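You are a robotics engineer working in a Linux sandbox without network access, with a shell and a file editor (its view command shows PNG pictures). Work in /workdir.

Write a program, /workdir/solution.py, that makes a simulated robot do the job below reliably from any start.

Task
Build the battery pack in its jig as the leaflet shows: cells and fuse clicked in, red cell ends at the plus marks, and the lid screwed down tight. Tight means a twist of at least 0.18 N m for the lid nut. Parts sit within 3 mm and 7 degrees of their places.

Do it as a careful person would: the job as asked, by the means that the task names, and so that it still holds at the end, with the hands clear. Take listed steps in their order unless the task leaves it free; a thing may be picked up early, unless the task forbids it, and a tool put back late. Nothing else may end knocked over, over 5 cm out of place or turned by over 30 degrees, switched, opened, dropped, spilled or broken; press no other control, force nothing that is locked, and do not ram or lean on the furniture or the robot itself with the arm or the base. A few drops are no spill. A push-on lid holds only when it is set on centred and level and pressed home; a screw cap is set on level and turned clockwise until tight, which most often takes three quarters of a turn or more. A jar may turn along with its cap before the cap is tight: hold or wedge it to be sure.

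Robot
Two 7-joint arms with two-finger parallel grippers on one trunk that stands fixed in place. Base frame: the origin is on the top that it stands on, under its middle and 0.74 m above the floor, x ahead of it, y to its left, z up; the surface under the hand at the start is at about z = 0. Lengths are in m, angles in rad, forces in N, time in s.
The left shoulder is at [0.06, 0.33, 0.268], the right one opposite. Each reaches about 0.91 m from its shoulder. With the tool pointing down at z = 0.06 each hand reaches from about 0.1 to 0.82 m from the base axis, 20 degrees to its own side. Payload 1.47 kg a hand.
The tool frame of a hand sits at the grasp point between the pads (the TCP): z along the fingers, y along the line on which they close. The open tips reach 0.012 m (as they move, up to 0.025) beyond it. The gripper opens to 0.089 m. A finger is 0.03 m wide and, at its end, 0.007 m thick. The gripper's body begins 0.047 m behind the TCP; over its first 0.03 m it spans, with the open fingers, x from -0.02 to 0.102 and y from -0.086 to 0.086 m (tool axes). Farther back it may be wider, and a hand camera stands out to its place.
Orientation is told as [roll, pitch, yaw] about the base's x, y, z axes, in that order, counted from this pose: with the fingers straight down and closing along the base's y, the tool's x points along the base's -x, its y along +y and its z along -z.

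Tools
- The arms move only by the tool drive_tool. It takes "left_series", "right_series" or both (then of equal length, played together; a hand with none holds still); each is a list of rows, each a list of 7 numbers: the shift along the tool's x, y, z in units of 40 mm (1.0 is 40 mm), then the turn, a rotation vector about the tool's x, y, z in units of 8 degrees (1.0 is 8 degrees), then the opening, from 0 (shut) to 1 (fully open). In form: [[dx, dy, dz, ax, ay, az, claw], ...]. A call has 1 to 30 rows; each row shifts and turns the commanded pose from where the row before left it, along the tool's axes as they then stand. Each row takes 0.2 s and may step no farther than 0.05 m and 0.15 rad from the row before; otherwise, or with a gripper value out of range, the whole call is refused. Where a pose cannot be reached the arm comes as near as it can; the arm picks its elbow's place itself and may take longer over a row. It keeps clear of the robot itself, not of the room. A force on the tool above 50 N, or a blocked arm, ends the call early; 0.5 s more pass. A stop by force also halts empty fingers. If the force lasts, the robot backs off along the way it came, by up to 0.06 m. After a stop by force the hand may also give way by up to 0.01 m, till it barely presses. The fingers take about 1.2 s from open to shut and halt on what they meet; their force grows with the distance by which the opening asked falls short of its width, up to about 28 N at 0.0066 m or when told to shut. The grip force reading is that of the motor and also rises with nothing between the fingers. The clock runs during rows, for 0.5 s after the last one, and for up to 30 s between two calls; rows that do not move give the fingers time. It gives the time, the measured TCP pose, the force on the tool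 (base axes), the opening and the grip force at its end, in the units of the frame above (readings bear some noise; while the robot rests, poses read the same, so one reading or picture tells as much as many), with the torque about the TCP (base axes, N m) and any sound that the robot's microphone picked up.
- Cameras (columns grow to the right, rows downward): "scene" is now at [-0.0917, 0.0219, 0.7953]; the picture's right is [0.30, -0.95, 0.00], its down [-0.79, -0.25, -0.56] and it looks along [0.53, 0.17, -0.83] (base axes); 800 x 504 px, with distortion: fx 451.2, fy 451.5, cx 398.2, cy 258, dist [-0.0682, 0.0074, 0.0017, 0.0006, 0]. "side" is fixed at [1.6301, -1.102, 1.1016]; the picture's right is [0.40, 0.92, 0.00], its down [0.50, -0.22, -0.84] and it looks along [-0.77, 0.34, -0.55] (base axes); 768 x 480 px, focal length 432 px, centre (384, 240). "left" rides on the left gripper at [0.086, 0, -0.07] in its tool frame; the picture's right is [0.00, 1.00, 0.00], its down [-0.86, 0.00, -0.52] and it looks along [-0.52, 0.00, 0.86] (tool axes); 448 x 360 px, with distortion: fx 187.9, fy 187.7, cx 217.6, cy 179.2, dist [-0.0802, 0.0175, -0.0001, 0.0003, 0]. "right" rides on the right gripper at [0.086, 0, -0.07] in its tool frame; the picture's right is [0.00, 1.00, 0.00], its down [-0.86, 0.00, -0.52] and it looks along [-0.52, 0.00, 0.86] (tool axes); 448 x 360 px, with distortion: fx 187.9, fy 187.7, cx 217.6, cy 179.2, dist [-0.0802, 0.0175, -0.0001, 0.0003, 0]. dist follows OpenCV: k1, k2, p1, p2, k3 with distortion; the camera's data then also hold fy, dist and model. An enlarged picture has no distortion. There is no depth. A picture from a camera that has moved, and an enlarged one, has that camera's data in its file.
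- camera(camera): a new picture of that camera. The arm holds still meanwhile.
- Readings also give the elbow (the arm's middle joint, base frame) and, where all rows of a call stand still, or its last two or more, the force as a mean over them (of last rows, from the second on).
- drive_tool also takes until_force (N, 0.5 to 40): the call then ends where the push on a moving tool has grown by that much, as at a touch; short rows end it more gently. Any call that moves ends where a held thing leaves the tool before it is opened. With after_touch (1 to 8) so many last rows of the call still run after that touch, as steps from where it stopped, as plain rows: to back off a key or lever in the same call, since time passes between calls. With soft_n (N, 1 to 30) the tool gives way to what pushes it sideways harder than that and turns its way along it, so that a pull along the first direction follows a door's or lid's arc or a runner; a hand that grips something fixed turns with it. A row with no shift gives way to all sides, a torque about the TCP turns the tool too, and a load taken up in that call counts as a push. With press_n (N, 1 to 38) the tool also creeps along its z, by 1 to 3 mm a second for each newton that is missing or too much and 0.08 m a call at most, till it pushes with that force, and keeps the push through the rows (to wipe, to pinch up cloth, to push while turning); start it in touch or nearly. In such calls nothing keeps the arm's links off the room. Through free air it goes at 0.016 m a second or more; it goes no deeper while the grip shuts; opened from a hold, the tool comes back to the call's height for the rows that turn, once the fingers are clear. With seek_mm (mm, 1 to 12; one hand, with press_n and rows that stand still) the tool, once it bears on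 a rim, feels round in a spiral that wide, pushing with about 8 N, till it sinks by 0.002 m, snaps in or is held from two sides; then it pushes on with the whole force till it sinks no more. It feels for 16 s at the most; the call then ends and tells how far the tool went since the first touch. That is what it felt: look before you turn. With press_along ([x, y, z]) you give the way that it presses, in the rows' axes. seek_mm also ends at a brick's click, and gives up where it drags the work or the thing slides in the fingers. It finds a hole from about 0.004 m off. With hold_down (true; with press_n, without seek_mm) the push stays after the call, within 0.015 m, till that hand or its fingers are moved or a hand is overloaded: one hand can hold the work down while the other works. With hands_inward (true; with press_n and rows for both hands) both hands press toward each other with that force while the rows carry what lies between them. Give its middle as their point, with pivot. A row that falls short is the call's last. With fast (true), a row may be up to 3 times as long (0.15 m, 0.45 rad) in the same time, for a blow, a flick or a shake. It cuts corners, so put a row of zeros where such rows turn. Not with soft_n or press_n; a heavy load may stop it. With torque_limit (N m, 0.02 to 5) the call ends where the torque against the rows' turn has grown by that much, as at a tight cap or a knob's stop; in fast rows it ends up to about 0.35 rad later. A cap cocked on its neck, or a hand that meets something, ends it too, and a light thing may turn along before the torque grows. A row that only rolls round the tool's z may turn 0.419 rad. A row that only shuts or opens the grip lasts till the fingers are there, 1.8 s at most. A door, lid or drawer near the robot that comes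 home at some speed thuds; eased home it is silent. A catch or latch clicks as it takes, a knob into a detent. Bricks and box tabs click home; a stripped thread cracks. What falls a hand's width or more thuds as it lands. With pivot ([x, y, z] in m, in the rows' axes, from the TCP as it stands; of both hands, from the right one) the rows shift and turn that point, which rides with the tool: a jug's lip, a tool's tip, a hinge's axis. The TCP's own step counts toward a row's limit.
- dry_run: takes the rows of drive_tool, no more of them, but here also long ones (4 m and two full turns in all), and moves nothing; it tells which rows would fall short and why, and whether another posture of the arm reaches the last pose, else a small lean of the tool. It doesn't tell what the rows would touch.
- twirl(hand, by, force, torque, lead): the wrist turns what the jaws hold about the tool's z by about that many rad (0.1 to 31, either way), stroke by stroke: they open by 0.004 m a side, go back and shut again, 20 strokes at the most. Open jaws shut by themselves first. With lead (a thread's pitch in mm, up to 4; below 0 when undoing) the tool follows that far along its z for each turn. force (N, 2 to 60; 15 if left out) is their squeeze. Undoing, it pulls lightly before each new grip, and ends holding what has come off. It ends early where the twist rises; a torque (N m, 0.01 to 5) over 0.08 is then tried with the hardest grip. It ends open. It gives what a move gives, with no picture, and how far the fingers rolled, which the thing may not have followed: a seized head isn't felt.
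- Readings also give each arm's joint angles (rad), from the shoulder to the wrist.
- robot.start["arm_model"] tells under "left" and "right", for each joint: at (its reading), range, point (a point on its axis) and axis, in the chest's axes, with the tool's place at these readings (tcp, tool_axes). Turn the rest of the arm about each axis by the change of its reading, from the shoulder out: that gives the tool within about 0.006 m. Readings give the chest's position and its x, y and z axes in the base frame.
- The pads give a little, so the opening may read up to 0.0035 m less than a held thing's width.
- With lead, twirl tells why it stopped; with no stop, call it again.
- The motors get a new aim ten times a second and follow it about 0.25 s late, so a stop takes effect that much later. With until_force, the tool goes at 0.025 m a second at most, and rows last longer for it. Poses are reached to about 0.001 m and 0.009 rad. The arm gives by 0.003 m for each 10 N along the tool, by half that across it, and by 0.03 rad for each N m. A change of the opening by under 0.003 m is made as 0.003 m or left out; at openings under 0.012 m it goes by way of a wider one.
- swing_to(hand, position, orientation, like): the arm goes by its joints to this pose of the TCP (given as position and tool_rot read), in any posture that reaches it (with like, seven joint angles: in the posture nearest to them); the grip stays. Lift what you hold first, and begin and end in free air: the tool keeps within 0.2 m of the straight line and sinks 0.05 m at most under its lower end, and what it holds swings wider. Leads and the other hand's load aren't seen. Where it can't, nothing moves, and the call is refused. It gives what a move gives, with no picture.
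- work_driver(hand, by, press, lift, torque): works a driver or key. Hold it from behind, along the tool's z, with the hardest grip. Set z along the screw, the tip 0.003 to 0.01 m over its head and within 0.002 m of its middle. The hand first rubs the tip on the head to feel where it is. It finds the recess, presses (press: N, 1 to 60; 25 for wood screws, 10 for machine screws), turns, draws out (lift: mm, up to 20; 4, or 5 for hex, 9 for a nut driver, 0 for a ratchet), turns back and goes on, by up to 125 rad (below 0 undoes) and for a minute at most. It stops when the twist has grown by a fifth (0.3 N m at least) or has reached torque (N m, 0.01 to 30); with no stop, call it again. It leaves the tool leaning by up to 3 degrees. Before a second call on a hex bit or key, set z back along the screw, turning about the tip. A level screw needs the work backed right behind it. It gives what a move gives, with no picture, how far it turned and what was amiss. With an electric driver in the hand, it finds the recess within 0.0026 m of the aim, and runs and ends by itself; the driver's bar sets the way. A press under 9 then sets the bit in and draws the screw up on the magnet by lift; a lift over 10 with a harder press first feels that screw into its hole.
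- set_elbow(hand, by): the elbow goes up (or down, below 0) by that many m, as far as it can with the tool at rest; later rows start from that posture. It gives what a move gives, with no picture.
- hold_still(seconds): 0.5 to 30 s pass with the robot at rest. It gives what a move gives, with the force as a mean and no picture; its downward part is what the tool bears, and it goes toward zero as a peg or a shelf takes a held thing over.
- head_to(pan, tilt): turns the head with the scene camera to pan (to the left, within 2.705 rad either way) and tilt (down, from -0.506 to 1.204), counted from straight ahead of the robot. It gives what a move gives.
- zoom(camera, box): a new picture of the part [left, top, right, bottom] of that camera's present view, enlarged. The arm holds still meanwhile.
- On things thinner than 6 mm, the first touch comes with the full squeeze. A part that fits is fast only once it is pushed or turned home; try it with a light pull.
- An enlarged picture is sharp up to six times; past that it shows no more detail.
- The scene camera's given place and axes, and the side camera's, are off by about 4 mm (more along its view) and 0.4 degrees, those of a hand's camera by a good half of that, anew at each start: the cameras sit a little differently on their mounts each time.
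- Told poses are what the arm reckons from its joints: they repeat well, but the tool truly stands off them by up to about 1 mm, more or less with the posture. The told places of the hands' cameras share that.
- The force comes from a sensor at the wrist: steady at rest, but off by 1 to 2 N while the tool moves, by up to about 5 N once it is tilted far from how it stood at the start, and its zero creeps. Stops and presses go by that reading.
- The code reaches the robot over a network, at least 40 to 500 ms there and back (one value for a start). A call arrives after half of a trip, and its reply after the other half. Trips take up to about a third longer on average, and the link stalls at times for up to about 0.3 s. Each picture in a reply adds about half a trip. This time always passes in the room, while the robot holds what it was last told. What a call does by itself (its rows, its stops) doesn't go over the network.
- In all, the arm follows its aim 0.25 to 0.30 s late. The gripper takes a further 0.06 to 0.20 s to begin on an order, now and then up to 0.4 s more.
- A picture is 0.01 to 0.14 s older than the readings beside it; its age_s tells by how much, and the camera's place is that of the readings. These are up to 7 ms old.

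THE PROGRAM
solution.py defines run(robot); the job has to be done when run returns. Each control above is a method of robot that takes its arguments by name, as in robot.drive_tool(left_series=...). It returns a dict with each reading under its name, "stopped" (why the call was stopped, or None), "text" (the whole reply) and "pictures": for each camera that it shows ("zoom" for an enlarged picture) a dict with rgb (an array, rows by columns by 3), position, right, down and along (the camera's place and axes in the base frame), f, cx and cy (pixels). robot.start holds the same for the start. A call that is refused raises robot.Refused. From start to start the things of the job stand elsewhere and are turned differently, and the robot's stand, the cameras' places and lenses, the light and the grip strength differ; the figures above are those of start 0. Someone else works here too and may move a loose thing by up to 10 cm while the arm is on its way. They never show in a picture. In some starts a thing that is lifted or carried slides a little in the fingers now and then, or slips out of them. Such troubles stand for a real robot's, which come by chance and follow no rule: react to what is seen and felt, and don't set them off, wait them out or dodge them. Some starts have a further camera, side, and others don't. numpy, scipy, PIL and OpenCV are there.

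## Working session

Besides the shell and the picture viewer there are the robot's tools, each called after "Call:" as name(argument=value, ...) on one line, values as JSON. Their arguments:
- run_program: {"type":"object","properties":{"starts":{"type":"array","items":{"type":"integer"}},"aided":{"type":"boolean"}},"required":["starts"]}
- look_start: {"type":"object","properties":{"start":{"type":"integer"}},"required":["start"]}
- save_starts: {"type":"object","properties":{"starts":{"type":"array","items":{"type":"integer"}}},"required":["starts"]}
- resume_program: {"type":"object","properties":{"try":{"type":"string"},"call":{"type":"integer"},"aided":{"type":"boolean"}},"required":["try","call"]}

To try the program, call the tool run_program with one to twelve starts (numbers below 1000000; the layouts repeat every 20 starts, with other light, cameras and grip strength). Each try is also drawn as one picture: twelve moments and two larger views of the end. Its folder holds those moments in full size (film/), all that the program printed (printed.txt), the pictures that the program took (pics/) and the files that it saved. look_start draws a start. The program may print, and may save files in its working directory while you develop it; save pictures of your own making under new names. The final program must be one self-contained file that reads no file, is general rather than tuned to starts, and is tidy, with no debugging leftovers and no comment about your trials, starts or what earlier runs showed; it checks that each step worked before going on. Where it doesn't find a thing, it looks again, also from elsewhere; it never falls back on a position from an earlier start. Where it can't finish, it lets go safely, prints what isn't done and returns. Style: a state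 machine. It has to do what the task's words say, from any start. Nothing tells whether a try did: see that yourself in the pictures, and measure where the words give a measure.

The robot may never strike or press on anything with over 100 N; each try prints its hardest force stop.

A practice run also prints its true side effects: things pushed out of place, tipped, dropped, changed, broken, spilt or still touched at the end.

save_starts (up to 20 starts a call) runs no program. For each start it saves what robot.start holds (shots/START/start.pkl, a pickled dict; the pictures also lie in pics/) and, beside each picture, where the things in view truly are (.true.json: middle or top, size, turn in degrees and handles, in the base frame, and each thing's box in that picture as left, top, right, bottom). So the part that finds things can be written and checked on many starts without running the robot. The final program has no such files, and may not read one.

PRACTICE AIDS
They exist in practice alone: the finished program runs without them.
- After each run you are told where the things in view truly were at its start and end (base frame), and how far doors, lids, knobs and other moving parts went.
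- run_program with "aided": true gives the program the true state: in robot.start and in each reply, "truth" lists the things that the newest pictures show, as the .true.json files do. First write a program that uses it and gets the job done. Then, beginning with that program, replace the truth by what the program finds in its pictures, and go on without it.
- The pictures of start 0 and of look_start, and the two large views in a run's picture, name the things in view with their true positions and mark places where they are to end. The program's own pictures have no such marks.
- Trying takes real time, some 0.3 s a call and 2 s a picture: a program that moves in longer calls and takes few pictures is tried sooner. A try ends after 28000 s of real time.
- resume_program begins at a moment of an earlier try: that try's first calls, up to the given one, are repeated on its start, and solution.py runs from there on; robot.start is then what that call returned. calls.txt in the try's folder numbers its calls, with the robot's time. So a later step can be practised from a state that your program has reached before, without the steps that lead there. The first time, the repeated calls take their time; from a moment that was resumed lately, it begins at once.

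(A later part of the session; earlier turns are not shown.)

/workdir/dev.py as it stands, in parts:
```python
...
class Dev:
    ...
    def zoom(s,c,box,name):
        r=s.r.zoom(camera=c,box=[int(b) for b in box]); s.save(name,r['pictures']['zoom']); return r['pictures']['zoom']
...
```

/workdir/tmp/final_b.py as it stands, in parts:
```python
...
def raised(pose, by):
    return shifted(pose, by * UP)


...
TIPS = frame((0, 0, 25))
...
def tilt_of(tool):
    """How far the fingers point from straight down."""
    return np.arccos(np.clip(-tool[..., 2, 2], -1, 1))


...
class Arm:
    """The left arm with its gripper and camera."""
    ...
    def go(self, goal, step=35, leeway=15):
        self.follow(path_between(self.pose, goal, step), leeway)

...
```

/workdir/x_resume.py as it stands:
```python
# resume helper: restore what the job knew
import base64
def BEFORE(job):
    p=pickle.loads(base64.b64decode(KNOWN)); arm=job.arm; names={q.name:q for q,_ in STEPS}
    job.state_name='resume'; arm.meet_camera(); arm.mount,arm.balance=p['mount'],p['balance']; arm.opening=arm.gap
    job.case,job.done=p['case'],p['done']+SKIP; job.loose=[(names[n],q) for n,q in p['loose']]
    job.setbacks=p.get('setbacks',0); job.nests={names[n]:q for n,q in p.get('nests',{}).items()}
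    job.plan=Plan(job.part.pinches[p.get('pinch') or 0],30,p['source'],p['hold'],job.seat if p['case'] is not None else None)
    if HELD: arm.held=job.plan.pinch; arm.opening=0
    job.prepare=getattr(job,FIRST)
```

```bash
cd /workdir && cmp solution.py tmp/final_b.py && echo same && ls runs/041_start34 runs/041_start34/film && ls runs/041_start34/pics | wc -l && ls runs/041_start34/pics | tail -30
```

```text
same
runs/041_start34:
calls.txt
film
film.png
pics
printed.txt
solution.py

runs/041_start34/film:
00_0s.png
01_58s.png
02_92s.png
03_146s.png
04_272s.png
05_374s.png
06_520s.png
07_726s.png
08_947s.png
09_1210s.png
10_1471s.png
11_1680s.png
224
855_zoom.json
855_zoom.png
858_zoom.json
858_zoom.png
860_zoom.json
860_zoom.png
880_zoom.json
880_zoom.png
886_zoom.json
886_zoom.png
904_zoom.json
904_zoom.png
907_zoom.json
907_zoom.png
909_zoom.json
909_zoom.png
929_zoom.json
929_zoom.png
940_zoom.json
940_zoom.png
958_zoom.json
958_zoom.png
961_zoom.json
961_zoom.png
963_zoom.json
963_zoom.png
977_zoom.json
977_zoom.png
991_zoom.json
991_zoom.png
```

View /workdir/runs/041_start34/film.png

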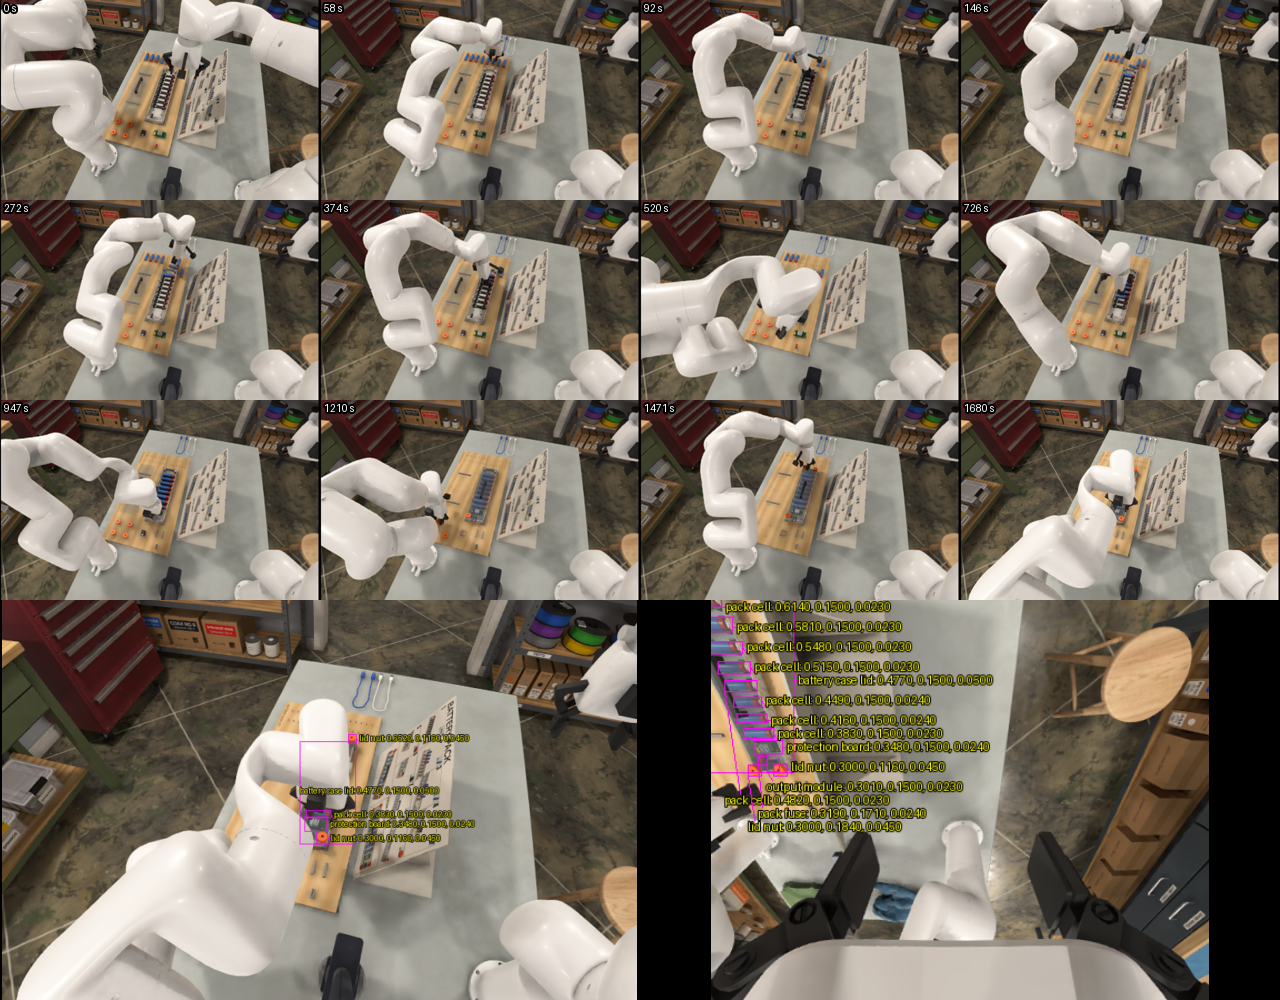

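```bash
cd /workdir && ls runs/041_start34/pics/*.png | xargs -n1 basename | tr '\n' ' '; echo; head -5 runs/041_start34/calls.txt; cat mont.py; for s in 34 40 42; do echo == $s; cat runs/041_start$s/printed.txt; done
```

```text
000_left.png 000_right.png 000_scene.png 000_side.png 005_left.png 007_zoom.png 009_zoom.png 012_zoom.png 014_zoom.png 016_zoom.png 019_zoom.png 024_zoom.png 026_zoom.png 046_zoom.png 087_zoom.png 092_zoom.png 094_zoom.png 1001_zoom.png 116_zoom.png 119_zoom.png 121_zoom.png 123_zoom.png 125_zoom.png 127_zoom.png 133_zoom.png 135_zoom.png 152_zoom.png 155_zoom.png 157_zoom.png 159_zoom.png 161_zoom.png 163_zoom.png 170_zoom.png 172_zoom.png 186_zoom.png 231_zoom.png 235_zoom.png 238_zoom.png 254_zoom.png 286_zoom.png 290_zoom.png 293_zoom.png 307_zoom.png 359_zoom.png 363_zoom.png 365_zoom.png 372_zoom.png 374_zoom.png 376_zoom.png 378_zoom.png 381_zoom.png 383_zoom.png 387_zoom.png 389_zoom.png 401_zoom.png 434_zoom.png 439_zoom.png 441_zoom.png 466_zoom.png 468_zoom.png 470_zoom.png 472_zoom.png 474_zoom.png 476_zoom.png 480_zoom.png 482_zoom.png 496_zoom.png 548_zoom.png 551_zoom.png 553_zoom.png 568_zoom.png 604_zoom.png 608_zoom.png 610_zoom.png 627_zoom.png 661_zoom.png 665_zoom.png 667_zoom.png 680_zoom.png 695_zoom.png 698_zoom.png 700_zoom.png 719_zoom.png 733_zoom.png 736_zoom.png 738_zoom.png 749_zoom.png 762_zoom.png 765_zoom.png 767_zoom.png 783_zoom.png 795_zoom.png 803_zoom.png 806_zoom.png 808_zoom.png 824_zoom.png 837_zoom.png 855_zoom.png 858_zoom.png 860_zoom.png 880_zoom.png 886_zoom.png 904_zoom.png 907_zoom.png 909_zoom.png 929_zoom.png 940_zoom.png 958_zoom.png 961_zoom.png 963_zoom.png 977_zoom.png 991_zoom.png 
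1 3.2 s swing_to
2 5.8 s swing_to
3 6.6 s drive_tool
4 6.7 s camera
5 8.7 s drive_tool
import sys,cv2,numpy as np
# mont.py out cols scale files...
out,cols,sc=sys.argv[1],int(sys.argv[2]),float(sys.argv[3]); fs=sys.argv[4:]
ims=[cv2.imread(f) for f in fs]
ims=[cv2.resize(i,None,fx=sc,fy=sc,interpolation=cv2.INTER_CUBIC if sc>1 else cv2.INTER_AREA) for i in ims]
H=max(i.shape[0] for i in ims);W=max(i.shape[1] for i in ims)
rows=(len(ims)+cols-1)//cols
M=np.zeros((rows*H,cols*W,3),np.uint8)
for k,(i,f) in enumerate(zip(ims,fs)):
    r,c=divmod(k,cols); M[r*H:r*H+i.shape[0],c*W:c*W+i.shape[1]]=i
    cv2.putText(M,f.split('/')[-1][:-4],(c*W+3,r*H+14),0,0.5,(0,255,255),1)
cv2.imwrite(out,M)
== 34
step 2: the part slipped out of the fingers
step 2: the fingers met something over the cell
step 5: the cell is not where it was
step 6: the part slipped out of the fingers
The pack is built.
== 40
step 13: the nut did not get tight
step 13: the nut is not on its stud
The pack is built.
== 42
step 8: the part slipped out of the fingers
step 8: the part slipped out of the fingers
step 8: the part slipped out of the fingers
step 13: the nut is not on its stud
The pack is built.
```

```bash
cd /workdir && P=runs/041_start34/pics; python3 mont.py tmp/m.png 3 1.0 $P/231_zoom.png $P/286_zoom.png $P/466_zoom.png $P/468_zoom.png $P/548_zoom.png $P/661_zoom.png $P/783_zoom.png $P/795_zoom.png $P/1001_zoom.png; python3 -c "
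import cv2; print(cv2.imread('tmp/m.png').shape)"
```

```text
(1074, 1344, 3)
```

View /workdir/tmp/m.png

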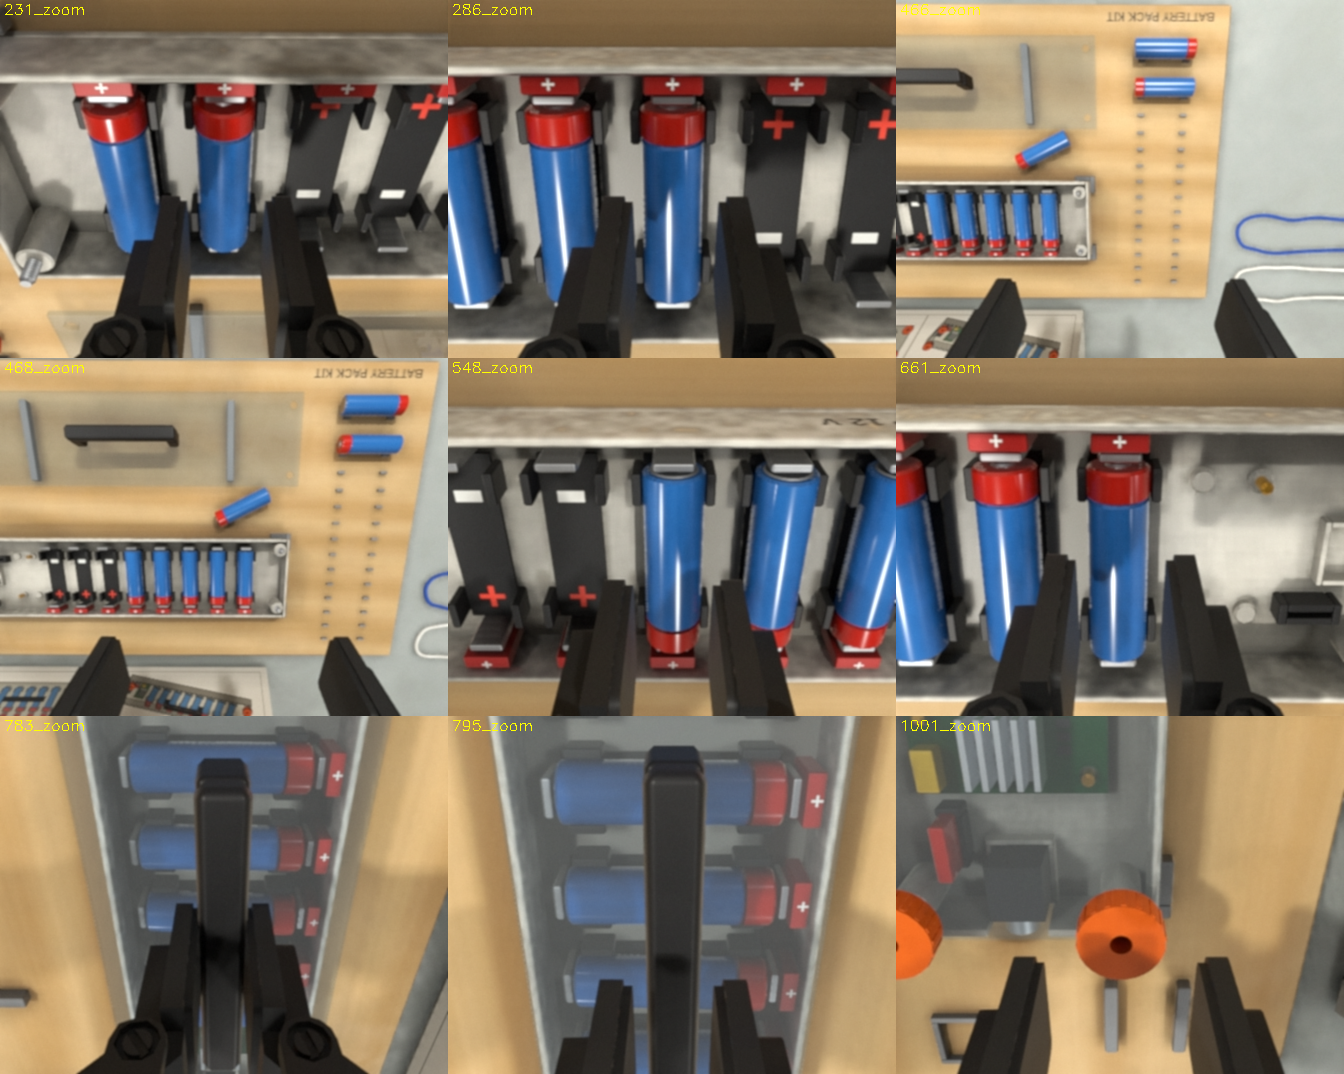

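```bash
cd /workdir && for s in 40 42; do echo == $s; awk '$4!="drive_tool"{printf "%s:%s:%s ", $1,int($2),$4}' runs/041_start$s/calls.txt | tr ' ' '\n' | awk -F: '$2>950' | tr '\n' ' '; echo; ls runs/041_start$s/pics/*.png | xargs -n1 basename | sed 's/_zoom.png//' | sort -n | awk '$1>740' | tr '\n' ' '; echo; done
```

```text
== 40
699:953:zoom 701:955:zoom 703:957:zoom 704:987:dry_run 705:987:dry_run 706:987:dry_run 707:988:dry_run 708:988:dry_run 709:988:dry_run 710:988:dry_run 711:989:dry_run 712:989:dry_run 713:989:dry_run 714:989:dry_run 715:990:dry_run 716:990:dry_run 717:990:dry_run 719:993:zoom 721:995:zoom 722:1000:dry_run 735:1025:zoom 753:1060:zoom 771:1096:zoom 785:1123:zoom 800:1157:zoom 804:1165:swing_to 807:1169:zoom 809:1171:zoom 811:1173:zoom 813:1175:zoom 815:1177:zoom 817:1179:zoom 818:1210:dry_run 819:1210:dry_run 820:1210:dry_run 823:1218:zoom 825:1220:zoom 826:1224:dry_run 827:1224:dry_run 828:1224:dry_run 857:1267:dry_run 860:1273:zoom 862:1275:zoom 863:1278:dry_run 881:1304:zoom 895:1322:zoom 901:1392:twirl 902:1440:twirl 905:1448:swing_to 907:1450:zoom 908:1450:dry_run 911:1455:zoom 913:1456:zoom 914:1460:dry_run 929:1479:zoom 942:1494:zoom 949:1566:twirl 950:1612:twirl 953:1619:swing_to 955:1621:zoom 956:1622:dry_run 958:1626:zoom 960:1628:zoom 961:1630:dry_run 972:1650:zoom 979:1660:zoom 984:1730:twirl 985:1776:twirl 988:1781:swing_to 990:1783:zoom 991:1783:dry_run 993:1788:zoom 995:1789:zoom 996:1792:dry_run 1014:1817:zoom 1027:1834:zoom 1038:1910:twirl 1039:1948:twirl 1042:1955:swing_to 1044:1957:zoom 
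746 748 750 752 754 756 773 775 789 808 826 841 856 863 865 867 869 871 874 880 882 918 920 939 954 967 971 973 990 1003 1017 1020 1022 1035 1042 1054 1057 1059 1078 1091 1109 
== 42
731:955:zoom 744:976:zoom 745:977:dry_run 747:979:zoom 749:980:zoom 750:981:dry_run 763:998:zoom 775:1011:zoom 776:1011:dry_run 778:1014:zoom 780:1015:zoom 781:1018:dry_run 794:1032:zoom 806:1047:zoom 807:1047:dry_run 809:1050:zoom 811:1051:zoom 812:1052:dry_run 830:1074:zoom 837:1083:zoom 841:1090:swing_to 844:1093:zoom 846:1095:zoom 848:1097:zoom 850:1099:zoom 852:1101:zoom 854:1103:zoom 855:1133:dry_run 856:1133:dry_run 857:1133:dry_run 858:1133:dry_run 859:1134:dry_run 860:1134:dry_run 861:1134:dry_run 862:1134:dry_run 863:1134:dry_run 864:1134:dry_run 865:1134:dry_run 866:1135:dry_run 867:1135:dry_run 868:1135:dry_run 869:1135:dry_run 870:1135:dry_run 871:1135:dry_run 872:1136:dry_run 873:1136:dry_run 874:1136:dry_run 875:1136:dry_run 876:1136:dry_run 877:1136:dry_run 878:1137:dry_run 880:1140:zoom 882:1141:zoom 883:1144:dry_run 884:1145:dry_run 885:1145:dry_run 886:1145:dry_run 887:1145:dry_run 888:1145:dry_run 889:1145:dry_run 890:1146:dry_run 891:1146:dry_run 892:1146:dry_run 893:1146:dry_run 894:1146:dry_run 895:1146:dry_run 896:1146:dry_run 897:1147:dry_run 898:1147:dry_run 899:1147:dry_run 900:1147:dry_run 901:1147:dry_run 902:1147:dry_run 903:1147:dry_run 904:1148:dry_run 921:1179:zoom 936:1202:zoom 939:1271:twirl 940:1308:twirl 943:1314:swing_to 945:1316:zoom 946:1316:dry_run 948:1319:zoom 950:1320:zoom 951:1323:dry_run 964:1344:zoom 971:1353:zoom 982:1429:twirl 983:1474:twirl 986:1479:swing_to 988:1480:zoom 989:1481:dry_run 991:1485:zoom 993:1486:zoom 994:1489:dry_run 1008:1512:zoom 1018:1524:zoom 1029:1600:twirl 1030:1645:twirl 1033:1650:swing_to 1035:1652:zoom 1036:1652:dry_run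 1038:1657:zoom 1040:1658:zoom 1041:1662:dry_run 1051:1678:zoom 1060:1694:zoom 1066:1767:twirl 1067:1813:twirl 1070:1818:swing_to 1072:1820:zoom 
748 760 764 766 785 798 802 804 818 830 833 835 850 862 865 867 886 893 901 903 905 907 909 911 937 939 979 994 1005 1008 1010 1025 1032 1050 1053 1055 1071 1081 1099 1102 1104 1115 1125 1138 
```

```bash
cd /workdir && awk '$4!="drive_tool" && $4!="dry_run"{printf "%s:%s:%s ", $1,int($2),$4}' runs/041_start40/calls.txt | tr ' ' '\n' | awk -F: '$2>560 && $2<1000' | tr '\n' ' '; echo; ls runs/041_start40/pics/*.png | xargs -n1 basename | sed 's/_zoom.png//' | sort -n | awk '$1>600 && $1<760' | tr '\n' ' '; P=runs/041_start40/pics; python3 mont.py tmp/m.png 4 0.8 $(for n in 744 746 748 756 773 775 789 808 826 841 856 871 874 880 882 918; do ls $P/${n}_zoom.png 2>/dev/null; done)
```

```text
424:568:zoom 456:605:zoom 460:611:zoom 462:613:zoom 475:633:zoom 511:673:zoom 515:679:zoom 517:681:zoom 536:705:zoom 548:720:zoom 551:724:zoom 553:726:zoom 572:750:zoom 580:767:zoom 583:770:zoom 585:771:zoom 600:792:zoom 612:807:zoom 615:810:zoom 617:812:zoom 630:830:zoom 642:845:zoom 645:849:zoom 647:851:zoom 658:870:zoom 671:885:zoom 682:925:twirl 685:932:swing_to 690:942:swing_to 693:946:zoom 695:948:zoom 697:950:zoom 699:953:zoom 701:955:zoom 703:957:zoom 719:993:zoom 721:995:zoom 
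601 620 629 632 634 649 662 665 667 680 692 696 698 709 722 746 748 750 752 754 756 
```

View /workdir/tmp/m.png

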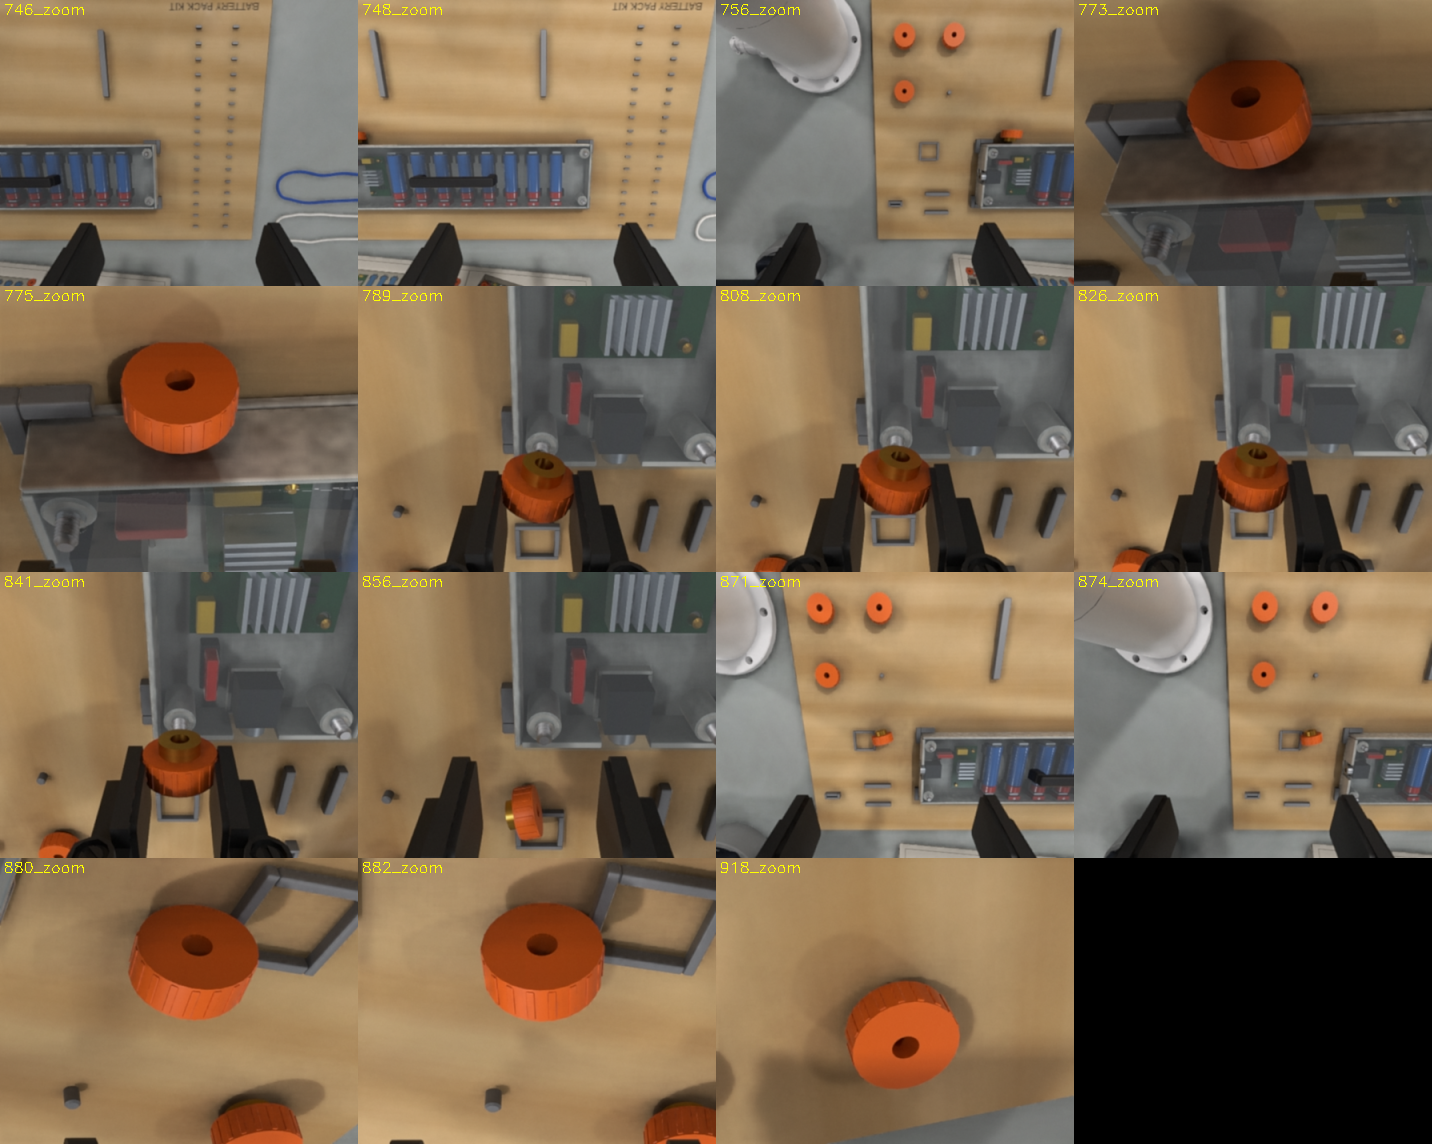

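```bash
cd /workdir && P=runs/041_start40/pics; Q=runs/041_start42/pics; python3 mont.py tmp/m.png 4 0.8 $P/696_zoom.png $P/698_zoom.png $P/709_zoom.png $P/722_zoom.png $Q/865_zoom.png $Q/867_zoom.png $Q/886_zoom.png $Q/893_zoom.png $Q/909_zoom.png $Q/937_zoom.png $Q/939_zoom.png $Q/979_zoom.png; sed -n '645,692p' runs/041_start40/calls.txt | tr '\n' ';'; echo; sed -n '809,842p' runs/041_start42/calls.txt | tr '\n' ';'
```

```text
645 849.6 s zoom;646 850.9 s drive_tool;647 851.1 s zoom;648 852.2 s dry_run;649 855.6 s drive_tool;650 858.2 s drive_tool;651 860.2 s drive_tool;652 861.8 s drive_tool;653 863.0 s drive_tool;654 864.6 s drive_tool;655 866.6 s drive_tool;656 868.4 s drive_tool;657 870.2 s drive_tool;658 870.4 s zoom;659 871.6 s drive_tool;660 872.6 s drive_tool;661 873.6 s drive_tool;662 874.6 s drive_tool;663 875.6 s drive_tool;664 876.6 s drive_tool;665 877.6 s drive_tool;666 878.6 s drive_tool;667 880.8 s drive_tool;668 882.0 s drive_tool;669 884.2 s drive_tool;670 885.4 s drive_tool;671 885.6 s zoom;672 887.2 s drive_tool;673 888.2 s drive_tool;674 889.1 s drive_tool;675 890.2 s drive_tool;676 891.1 s drive_tool;677 892.1 s drive_tool;678 893.1 s drive_tool;679 894.1 s drive_tool;680 895.1 s drive_tool;681 896.9 s drive_tool;682 925.4 s twirl;683 927.4 s drive_tool;684 929.0 s drive_tool;685 932.2 s swing_to;686 933.8 s drive_tool;687 935.4 s drive_tool;688 937.5 s drive_tool;689 938.7 s drive_tool;690 942.5 s swing_to;691 944.2 s drive_tool;692 946.2 s drive_tool;
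809 1050.1 s zoom;810 1051.2 s drive_tool;811 1051.3 s zoom;812 1052.3 s dry_run;813 1053.2 s drive_tool;814 1055.7 s drive_tool;815 1056.6 s drive_tool;816 1057.5 s drive_tool;817 1058.4 s drive_tool;818 1059.3 s drive_tool;819 1060.2 s drive_tool;820 1061.1 s drive_tool;821 1062.1 s drive_tool;822 1063.0 s drive_tool;823 1064.9 s drive_tool;824 1066.3 s drive_tool;825 1067.5 s drive_tool;826 1069.0 s drive_tool;827 1070.9 s drive_tool;828 1072.7 s drive_tool;829 1074.4 s drive_tool;830 1074.5 s zoom;831 1075.6 s drive_tool;832 1076.5 s drive_tool;833 1078.5 s drive_tool;834 1079.5 s drive_tool;835 1081.7 s drive_tool;836 1082.8 s drive_tool;837 1083.0 s zoom;838 1084.6 s drive_tool;839 1086.7 s drive_tool;840 1087.8 s drive_tool;841 1090.0 s swing_to;842 1091.7 s drive_tool;
```

View /workdir/tmp/m.png

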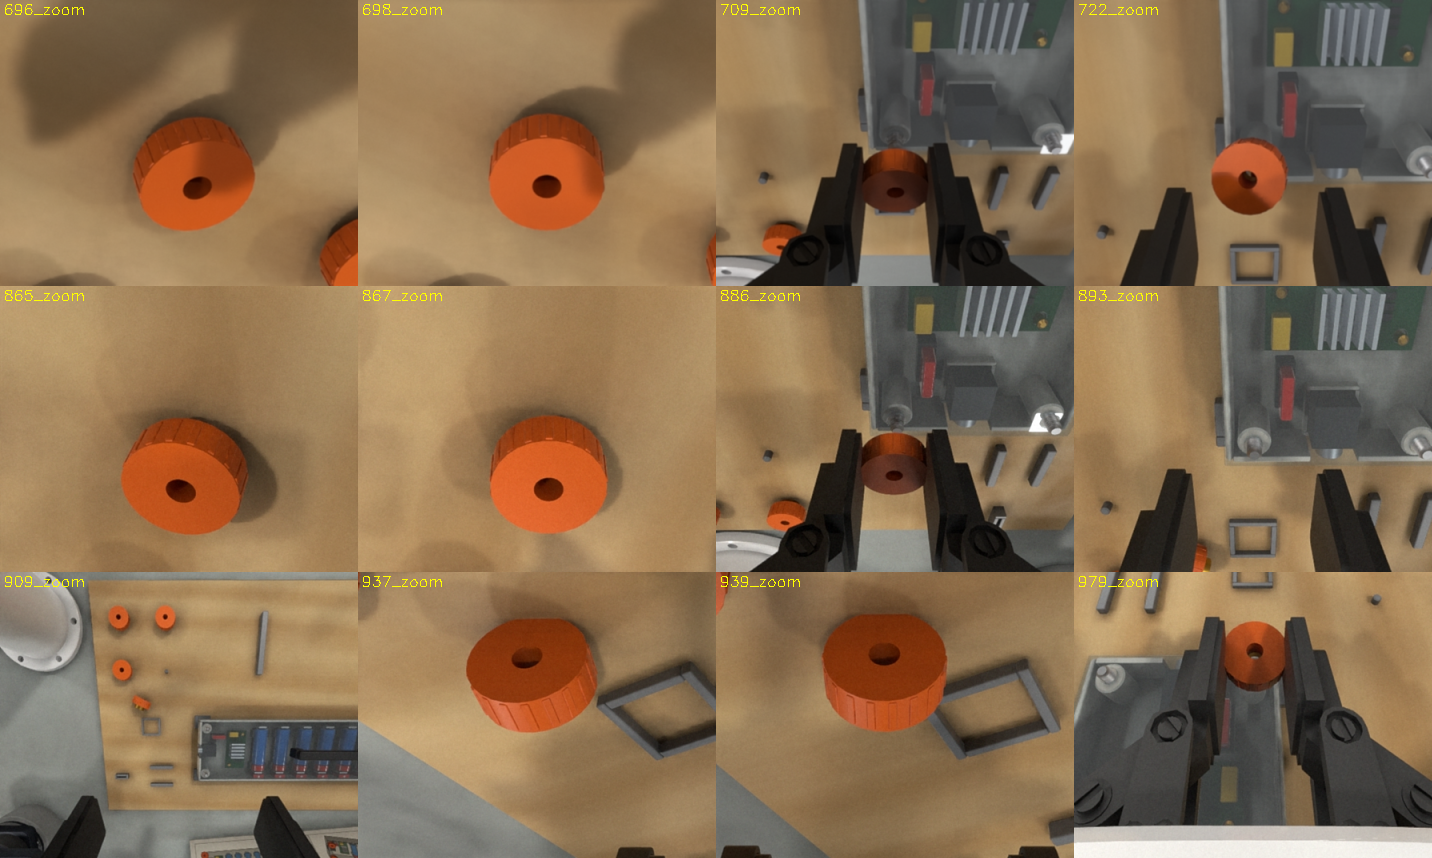

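```bash
cd /workdir && cat build.py; echo ------; cat hook.py; echo ------; cat mkres.py; echo ------; cat x_torque.py; echo -----; grep -n "note(" src/*.py | head -40; cat runs/041_start42/pics/886_zoom.json; ls runs/041_start42/pics | grep -i true | head
```

```text
import glob,sys
src=''.join(open(f).read() for f in sorted(glob.glob('/workdir/src/*.py')))
opt=dict(STOP_AT=99,MAX_REC=99,STOP_STATE=None,BEFORE=None,AFTER=None); extra=''
for a in sys.argv[1:]:
    if a.endswith('.py'): extra+='\n'+open(a).read()
    else: k,v=a.split('='); opt[k]=eval(v)
src+='\nSTATES="prepare survey approach pick set_down carry align gauge click_in insert retry release press tighten verify recover finish give_up".split()\n'+''.join(f'{k}={v!r}\n' for k,v in opt.items())+open('/workdir/hook.py').read()+extra
open('/workdir/solution.py','w').write(src); compile(src,'s','exec'); print(len(src.split('\n')),'lines')
------


# ---- development hook
import os, pickle, time, traceback
_log = []
def note(*a):
    if not os.path.exists('log.txt'): open('log.txt', 'w')
    with open('log.txt', 'a') as f: print(*a, file=f)
_look = Arm.look
_n = [0]; _rec = [0]
_job = [None]
def _saved_look(self, points):
    v = _look(self, points)
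    os.makedirs('out', exist_ok=True)
    j = _job[0]
    name = f'out/{_n[0]:03d}_s{j.done + 1}_{j.state_name}'; _n[0] += 1
    pickle.dump(dict(rgb=np.round(v.rgb / self.balance).astype(np.uint8), f=v.focal, cx=v.centre[0], cy=v.centre[1], tool=v.tool, gap=self.gap,
                     mount=self.mount, balance=self.balance, case=j.case, done=j.done, hold=j.plan and j.plan.hold, source=j.plan and j.plan.source, setbacks=j.setbacks, pinch=j.plan and j.part.pinches.count(j.plan.pinch) and j.part.pinches.index(j.plan.pinch), nests={p.name: q for p, q in j.nests.items()}, loose=[(p.name, q) for p, q in j.loose]), open(name + '.pkl', 'wb'))
    cv2.imwrite(name + '.jpg', np.clip(v.rgb, 0, 255)[:, :, ::-1].astype(np.uint8), [1, 92])
    return v
Arm.look = _saved_look
for _name in [k for k in STATES if hasattr(Job, k)]:
    def _wrap(f, name):
        def g(self):
            _job[0] = self; self.state_name = name
            if name in ('survey', 'approach', 'recover'): note(f'[{name} step {self.done + 1} t={_clock[0]:.0f} call {_calls[0]}]')
            _rec[0] += name == 'recover'
            if _rec[0] > MAX_REC or self.done >= STOP_AT or (name == STOP_STATE): print('dev stop'); return None
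            try: return f(self)
            except Exception as e:
                note('  !!', name, repr(e)[:200], f'call {_calls[0]}', self.arm.pose[:3, 3].round(0)); raise
        return g
    setattr(Job, _name, _wrap(getattr(Job, _name), _name))
_clock = [0]; _calls = [0]
class _Counted:
    def __init__(s, r): s._r = r
    def __getattr__(s, k):
        v = getattr(s._r, k)
        if k in ('start', 'Refused'): return v
        def g(**kw):
            _calls[0] += 1; out = v(**kw); _clock[0] = out.get('clock', _clock[0])
            h = [x for x in out['text'].split('\n') if x.startswith('heard') and x != 'heard: snap']
            if h: note('  ', h)
            return out
        return g
def run(robot):
    job = Job(_Counted(robot)); _job[0] = job
    if BEFORE: BEFORE(job)
    job.run()
    if AFTER: AFTER(job)
    print('clock', _clock[0], 'calls', _calls[0], 'pictures', _n[0])
------
# usage: mkres.py pkl FIRST SKIP HELD -> tmp/res.py
import sys,pickle,base64
p=pickle.load(open(sys.argv[1],'rb')); p.pop('rgb')
open('/workdir/tmp/res.py','w').write(f"KNOWN={base64.b64encode(pickle.dumps(p))!r}\nFIRST={sys.argv[2]!r}\nSKIP={sys.argv[3]}\nHELD={sys.argv[4]}\n"+open('/workdir/x_resume.py').read())
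------
def _probe(self):
    arm=self.arm
    for k in (12,13,14,15):
        self.done=k; self.present=[(NUT.shape,self.seat)]
        grip=self.upright_grip((0,0,5.5)); arm.opening=38; self.travel(grip)
        off=self.sighted(0,2); grip=shifted(grip,off*(1,1,0)); arm.lower(grip,14,3,5)
        r=self.robot.twirl(hand='left',by=2.0,force=20,torque=0.22,lead=1.0); arm.read(r)
        print('nut',k-11,r['text'].split('rolled')[-1].replace('\n',' ')[:130])
        arm.go(raised(arm.pose,25),6); arm.go(raised(arm.pose,75)); arm.swing(raised(grip,100))
Job.probe=_probe
-----
src/c_view.py:287:                note(f'  spot {colour} score {some.scores[0]:.2f} share {share:.2f} at {pose[:3, 3].round(1)} {np.degrees(turn_of(pose)).round(0)}')
src/c_view.py:331:    note('  rivals', *[f'{np.degrees(turn_of(rivals[k])).round()} {edges[k]:.2f} {merits[k] - merits.max():.2f};' for k in np.argsort(-merits)[:3]])
src/d_arm.py:139:        note(f'  pull {self.push:.2f}')
src/d_arm.py:154:        note('  bore', ' '.join(log), miss[:2].round(1), self.snapped)
src/d_arm.py:168:        if 'short' in reply['text']: note('  dry', reply['text'][26:90])  #dev
src/d_arm.py:208:        note('  fingers', fingers[:3, 3].round(2), round(share, 2))
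src/e_job.py:216:        note(f'  case {(twist_of(inverse(self.case) @ case) * (1, 1, 1, 1e3, 1e3, 1e3)).round(1)[[0, 1, 2, 5]]} share {share:.2f}')
src/e_job.py:239:        note(f'  stands {(pose - self.seat)[:3, 3].round(1)} share {share:.2f}')
src/e_job.py:260:                    note(f'  plan to {plan.target[:3, 3].round(0)} pinch {part.pinches.index(plan.pinch)} open {plan.opening} hold {(inverse(TIPS) @ plan.hold)[:3, 3].round(1)} z {plan.take[:3, 2].round(2)} {plan.put[:3, 2].round(2)}')
src/e_job.py:358:        note(f'  picked {(inverse(plan.take) @ arm.pose)[:3, 3].round(1)} gap {arm.gap:.1f} q {np.round(arm.joints, 1)}')
src/e_job.py:366:        note(f'  weighs {arm.push:.2f}')
src/e_job.py:390:        note(f'  held {(twist_of(inverse(held) @ pose) * (1, 1, 1, 1e3, 1e3, 1e3)).round(1)[[0, 1, 2, 4, 5]]} share {share:.2f}')
src/e_job.py:394:            note(f'  slid {(twist_of(inverse(held) @ slid[0]) * (1, 1, 1, 1e3, 1e3, 1e3)).round(1)[[0, 1, 2, 4, 5]]} share {slid[1]:.2f}')
src/e_job.py:420:                note('  gauge', ' '.join(log))
src/e_job.py:424:        note('  no contact', ' '.join(log))
src/e_job.py:445:            note('  firmer', arm.miss(self.home).round(1), round(arm.push, 1))
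src/e_job.py:451:        note('  insert', first.round(1), miss.round(1), sank, arm.stopped[29:70], arm.snapped)
src/e_job.py:464:        note('  blocked', arm.miss(self.home).round(1))
src/e_job.py:495:        note(f'  pressed {height:.1f} {arm.snapped}')
src/e_job.py:517:            note('  twirl', reply['text'].split('rolled')[-1].replace('\n', ' ')[:90], (arm.pose - grip)[:3, 3].round(1))
src/e_job.py:537:        note(f'step {self.done + 1} {self.part.name} done')
{"position": [0.4001, 0.1869, 0.1374], "right": [-0.0056, -1.0, -0.0011], "down": [-0.7561, 0.0036, 0.6544], "along": [-0.6544, 0.0045, -0.7561], "f": 394.0, "cx": 218.5, "cy": 139.0, "age_s": 0.051}
```

```bash
cd /workdir && ls runs | tail -40 | tr '\n' ' '; echo; grep -h -i "nut" runs/035_start2[0-9]/log.txt runs/035_start3*/log.txt 2>/dev/null | head -5; ls runs/035_start31; cat lg.sh
```

```text
028_start12 029_start10 029_start12 029_start16 029_start18 029_start8 030_start10 031_start10 032_start10 033_start10 034_start10 035_start20 035_start21 035_start22 035_start23 035_start24 035_start25 035_start26 035_start27 035_start28 035_start29 035_start30 035_start31 036_start20 037_start20 038_start20 039_start20 040_start22 041_start32 041_start33 041_start34 041_start35 041_start36 041_start37 041_start38 041_start39 041_start40 041_start41 041_start42 041_start43 
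step 13 nut done
step 14 nut done
step 15 nut done
step 16 nut done
  !! tighten Setback('the nut is not on its stud') call 699 [306. 185.  97.]
calls.txt
film
film.png
log.txt
out
pics
printed.txt
solution.py
grep -v '^  dry\|^  spot\|^.survey\|^.recover\|weighs\|twirl\|gauge' runs/$1*/log.txt | sed 's/  */ /g' | cut -c1-${2:-130}
```

```bash
cd /workdir && cat > tmp/probe.py <<'EOF'

def run(robot):
    arm = Arm(robot); arm.opening = 0
    def shot(tag):
        r = robot.zoom(camera='left', box=[170, 130, 270, 210])
        cv2.imwrite(f'p_{tag}.png', r['pictures']['zoom']['rgb'][:, :, ::-1])
        t = [x for x in r.get('truth', []) if 'nut' in str(x.get('name', x))]
        print(tag, (arm.pose @ TIPS)[:3, 3].round(2), np.degrees(tilt_of(arm.pose)).round(1), arm.force.round(2), round(arm.gap, 1), str(t)[:260])
    shot('00')
    start = arm.pose
    for k in range(1, 12):
        arm.go(raised(start, -1.0 * k - 1))
        shot(f'{k:02d}')
        if arm.force[2] > 8: break
EOF
cat tmp/final_b.py tmp/probe.py > solution.py; grep -h "insert\|firmer" runs/035_start*/log.txt | awk '{print}' | tail -0; for r in runs/035_start2[0-9] runs/035_start3*; do awk '/step 12 lid done/{f=1} f&&/insert|firmer|held|plan to/' $r/log.txt | sed 's/  */ /g' | cut -c1-140 | head -3; done
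```

```text
 plan to [299. 184. 38.] pinch 0 open 37 hold [1.7 0. 5.4] z [-0.16 -0.06 -0.99] [-0.17 -0. -0.99]
 plan to [299. 184. 38.] pinch 0 open 37 hold [ 1.7 -0. 5.4] z [-0.16 -0.06 -0.99] [-0.17 -0. -0.99]
 held [-0.5 -0. -0.3 -0.1 -0. ] share 0.65
 plan to [301. 183. 37.] pinch 0 open 37 hold [ 1.7 -0. 5.4] z [-0.14 -0.09 -0.99] [-0.17 -0. -0.99]
 plan to [301. 183. 37.] pinch 0 open 37 hold [ 1.7 -0. 5.4] z [-0.16 -0.04 -0.99] [-0.17 -0. -0.99]
 held [-0.7 -0.1 0.2 -0.2 0. ] share 0.68
 plan to [301. 184. 38.] pinch 0 open 37 hold [1.7 0. 5.4] z [-0.08 0.15 -0.99] [-0.17 -0. -0.99]
 plan to [301. 184. 38.] pinch 0 open 37 hold [ 1.7 -0. 5.4] z [-0.15 -0.07 -0.99] [-0.17 -0. -0.99]
 held [-0.5 0. 0.2 3. -0. ] share 0.65
 plan to [299. 185. 38.] pinch 0 open 37 hold [1.7 0. 5.4] z [-0.16 -0.05 -0.99] [-0.17 0. -0.99]
 plan to [299. 185. 38.] pinch 0 open 37 hold [ 1.7 -0. 5.4] z [-0.16 -0.06 -0.99] [-0.17 0. -0.99]
 held [-0.4 -0. -0.2 0.7 -0. ] share 0.67
 plan to [301. 185. 38.] pinch 0 open 37 hold [ 1.7 -0. 5.4] z [-0.11 0.13 -0.99] [-0.17 0. -0.99]
 plan to [301. 185. 38.] pinch 0 open 37 hold [ 1.7 -0. 5.4] z [-0.16 -0.05 -0.99] [-0.17 0. -0.99]
 held [-0.5 -0. -0.3 9.5 0. ] share 0.64
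 plan to [301. 184. 38.] pinch 0 open 37 hold [ 1.7 -0. 5.4] z [-0.09 0.14 -0.99] [-0.17 0. -0.99]
 plan to [301. 184. 38.] pinch 0 open 37 hold [1.7 0. 5.4] z [-0.1 0.13 -0.99] [-0.17 0. -0.99]
 held [-0.7 -0.1 -1.1 2.6 -0. ] share 0.55
 plan to [303. 185. 38.] pinch 0 open 37 hold [1.7 0. 5.4] z [-0.16 -0.04 -0.99] [-0.17 0. -0.99]
 plan to [303. 185. 38.] pinch 0 open 37 hold [ 1.7 -0. 5.4] z [-0.15 -0.08 -0.99] [-0.17 0. -0.99]
 held [-0.6 -0.1 0. -9.8 0. ] share 0.67
 plan to [300. 185. 38.] pinch 0 open 37 hold [1.7 0. 5.4] z [-0.06 0.16 -0.99] [-0.17 0. -0.99]
 plan to [300. 185. 38.] pinch 0 open 37 hold [ 1.7 -0. 5.4] z [-0.08 0.15 -0.99] [-0.17 0. -0.99]
 held [-0.2 -0.1 -0.7 4.6 0. ] share 0.66
 plan to [300. 186. 38.] pinch 0 open 37 hold [1.7 0. 5.4] z [-0.1 0.14 -0.99] [-0.17 0. -0.99]
 plan to [300. 186. 38.] pinch 0 open 37 hold [1.7 0. 5.4] z [-0.17 -0.03 -0.99] [-0.17 0. -0.99]
 held [-0.3 -0.1 -0.8 6.6 -0. ] share 0.67
 plan to [302. 184. 38.] pinch 0 open 37 hold [1.7 0. 5.4] z [-0.11 0.13 -0.99] [-0.17 -0. -0.99]
 plan to [302. 184. 38.] pinch 0 open 37 hold [1.7 0. 5.4] z [-0.09 0.14 -0.99] [-0.17 -0. -0.99]
 held [-0.3 -0. -0.2 9.6 -0. ] share 0.64
 plan to [300. 186. 38.] pinch 0 open 37 hold [1.7 0. 5.4] z [-0.11 0.13 -0.99] [-0.17 0. -0.99]
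 plan to [300. 186. 38.] pinch 0 open 37 hold [ 1.7 -0. 5.4] z [-0.09 0.14 -0.99] [-0.17 0. -0.99]
 held [-0.4 -0.1 -0.5 10.1 0. ] share 0.66
 plan to [300. 185. 37.] pinch 0 open 37 hold [1.7 0. 5.4] z [-0.17 -0.03 -0.99] [-0.17 -0. -0.99]
 plan to [300. 185. 37.] pinch 0 open 37 hold [1.7 0. 5.4] z [-0.16 -0.06 -0.99] [-0.17 -0. -0.99]
 held [-0. -0. -0.6 3.4 0. ] share 0.67
```

Call:
resume_program(try="041_start42", call=832, aided=true)

```text
start 42: the program ran to its end; ended at 1083 s after 13 calls; force stops 0; side effects: bp nut2 is still touched; picture: runs/042_start42/film.png
truly, at the start (base frame, m): protection board middle [0.232, 0.105, 0.023], turned 180.0 degrees; output module middle [0.213, 0.185, 0.019], turned -180.0 degrees; battery case lid middle [0.487, 0.3, 0.031], turned -180.0 degrees; pack cell middle [0.747, 0.334, 0.017], turned -90.0 degrees; pack cell middle [0.747, 0.297, 0.017], turned 90.0 degrees; pack cell middle [0.747, 0.26, 0.017], turned 90.0 degrees; pack cell middle [0.747, 0.223, 0.017], turned -90.0 degrees; pack cell middle [0.747, 0.186, 0.017], turned 90.0 degrees; pack cell middle [0.747, 0.149, 0.017], turned -90.0 degrees; pack cell middle [0.747, 0.112, 0.017], turned -90.0 degrees; pack cell middle [0.747, 0.075, 0.017], turned 90.0 degrees; lid nut middle [0.242, 0.33, 0.016], turned -180.0 degrees; lid nut middle [0.18, 0.33, 0.016], turned -180.0 degrees; lid nut middle [0.242, 0.265, 0.016], turned -180.0 degrees; lid nut middle [0.18, 0.265, 0.016], turned -180.0 degrees; battery pack leaflet middle [0.498, -0.097, 0.133], turned -175.0 degrees
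truly, at the end (base frame, m): protection board middle [0.349, 0.15, 0.023], turned 180.0 degrees; output module middle [0.303, 0.151, 0.022], turned 180.0 degrees; battery case lid middle [0.477, 0.151, 0.05], turned 180.0 degrees; pack cell middle [0.384, 0.151, 0.023], turned -180.0 degrees; pack cell middle [0.417, 0.151, 0.023], turned -180.0 degrees; pack cell middle [0.45, 0.151, 0.023], turned 180.0 degrees; pack cell middle [0.516, 0.151, 0.024], turned -180.0 degrees; pack cell middle [0.582, 0.151, 0.023], turned -180.0 degrees; pack cell middle [0.615, 0.151, 0.023], turned -180.0 degrees; pack cell middle [0.549, 0.151, 0.023], turned 180.0 degrees; pack cell middle [0.483, 0.151, 0.024], turned -180.0 degrees; pack fuse middle [0.32, 0.172, 0.024], turned 180.0 degrees; lid nut middle [0.242, 0.33, 0.016], turned -180.0 degrees; lid nut middle [0.18, 0.33, 0.016], turned -180.0 degrees; lid nut middle [0.303, 0.185, 0.052], turned 165.0 degrees; lid nut middle [0.18, 0.265, 0.016], turned -180.0 degrees
00 [302.15 185.42  54.96] 9.8 [ 0.   0.2 -0.1] 25.2 [{'name': 'lid nut', 'centre': [0.242, 0.33, 0.016], 'size': [0.026, 0.026, 0.015], 'yaw': -180.0, 'tilt': 0, 'foot_top_z': [0.008, 0.023]}, {'name': 'lid nut', 'centre': [0.18, 0.33, 0.016], 'size': [0.026, 0.026, 0.015], 'yaw': -180.0, 'tilt': 0, 'foot_top_z
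01 [302.25 185.52  53.86] 9.8 [-0.2  0.3 -0.1] 25.2 [{'name': 'lid nut', 'centre': [0.242, 0.33, 0.016], 'size': [0.026, 0.026, 0.015], 'yaw': -180.0, 'tilt': 0, 'foot_top_z': [0.008, 0.023]}, {'name': 'lid nut', 'centre': [0.18, 0.33, 0.016], 'size': [0.026, 0.026, 0.015], 'yaw': -180.0, 'tilt': 0, 'foot_top_z
02 [301.55 185.02  51.36] 9.8 [0.1 0.3 0. ] 25.2 [{'name': 'lid nut', 'centre': [0.242, 0.33, 0.016], 'size': [0.026, 0.026, 0.015], 'yaw': -180.0, 'tilt': 0, 'foot_top_z': [0.008, 0.023]}, {'name': 'lid nut', 'centre': [0.18, 0.33, 0.016], 'size': [0.026, 0.026, 0.015], 'yaw': -180.0, 'tilt': 0, 'foot_top_z
03 [302.45 185.62  51.36] 9.8 [ 0.   0.4 -0.2] 25.2 [{'name': 'lid nut', 'centre': [0.242, 0.33, 0.016], 'size': [0.026, 0.026, 0.015], 'yaw': -180.0, 'tilt': 0, 'foot_top_z': [0.008, 0.023]}, {'name': 'lid nut', 'centre': [0.18, 0.33, 0.016], 'size': [0.026, 0.026, 0.015], 'yaw': -180.0, 'tilt': 0, 'foot_top_z
04 [302.55 185.32  50.16] 9.8 [-0.4  0.6  2.6] 25.2 [{'name': 'lid nut', 'centre': [0.242, 0.33, 0.016], 'size': [0.026, 0.026, 0.015], 'yaw': -180.0, 'tilt': 0, 'foot_top_z': [0.008, 0.023]}, {'name': 'lid nut', 'centre': [0.18, 0.33, 0.016], 'size': [0.026, 0.026, 0.015], 'yaw': -180.0, 'tilt': 0, 'foot_top_z
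05 [302.5  185.22  50.16] 9.7 [0.7 1.4 5.2] 25.2 [{'name': 'lid nut', 'centre': [0.242, 0.33, 0.016], 'size': [0.026, 0.026, 0.015], 'yaw': -180.0, 'tilt': 0, 'foot_top_z': [0.008, 0.023]}, {'name': 'lid nut', 'centre': [0.18, 0.33, 0.016], 'size': [0.026, 0.026, 0.015], 'yaw': -180.0, 'tilt': 0, 'foot_top_z
06 [302.75 184.92  49.96] 9.8 [-0.1  2.4 10.7] 25.2 [{'name': 'lid nut', 'centre': [0.242, 0.33, 0.016], 'size': [0.026, 0.026, 0.015], 'yaw': -180.0, 'tilt': 0, 'foot_top_z': [0.008, 0.023]}, {'name': 'lid nut', 'centre': [0.18, 0.33, 0.016], 'size': [0.026, 0.026, 0.015], 'yaw': -180.0, 'tilt': 0, 'foot_top_z
```

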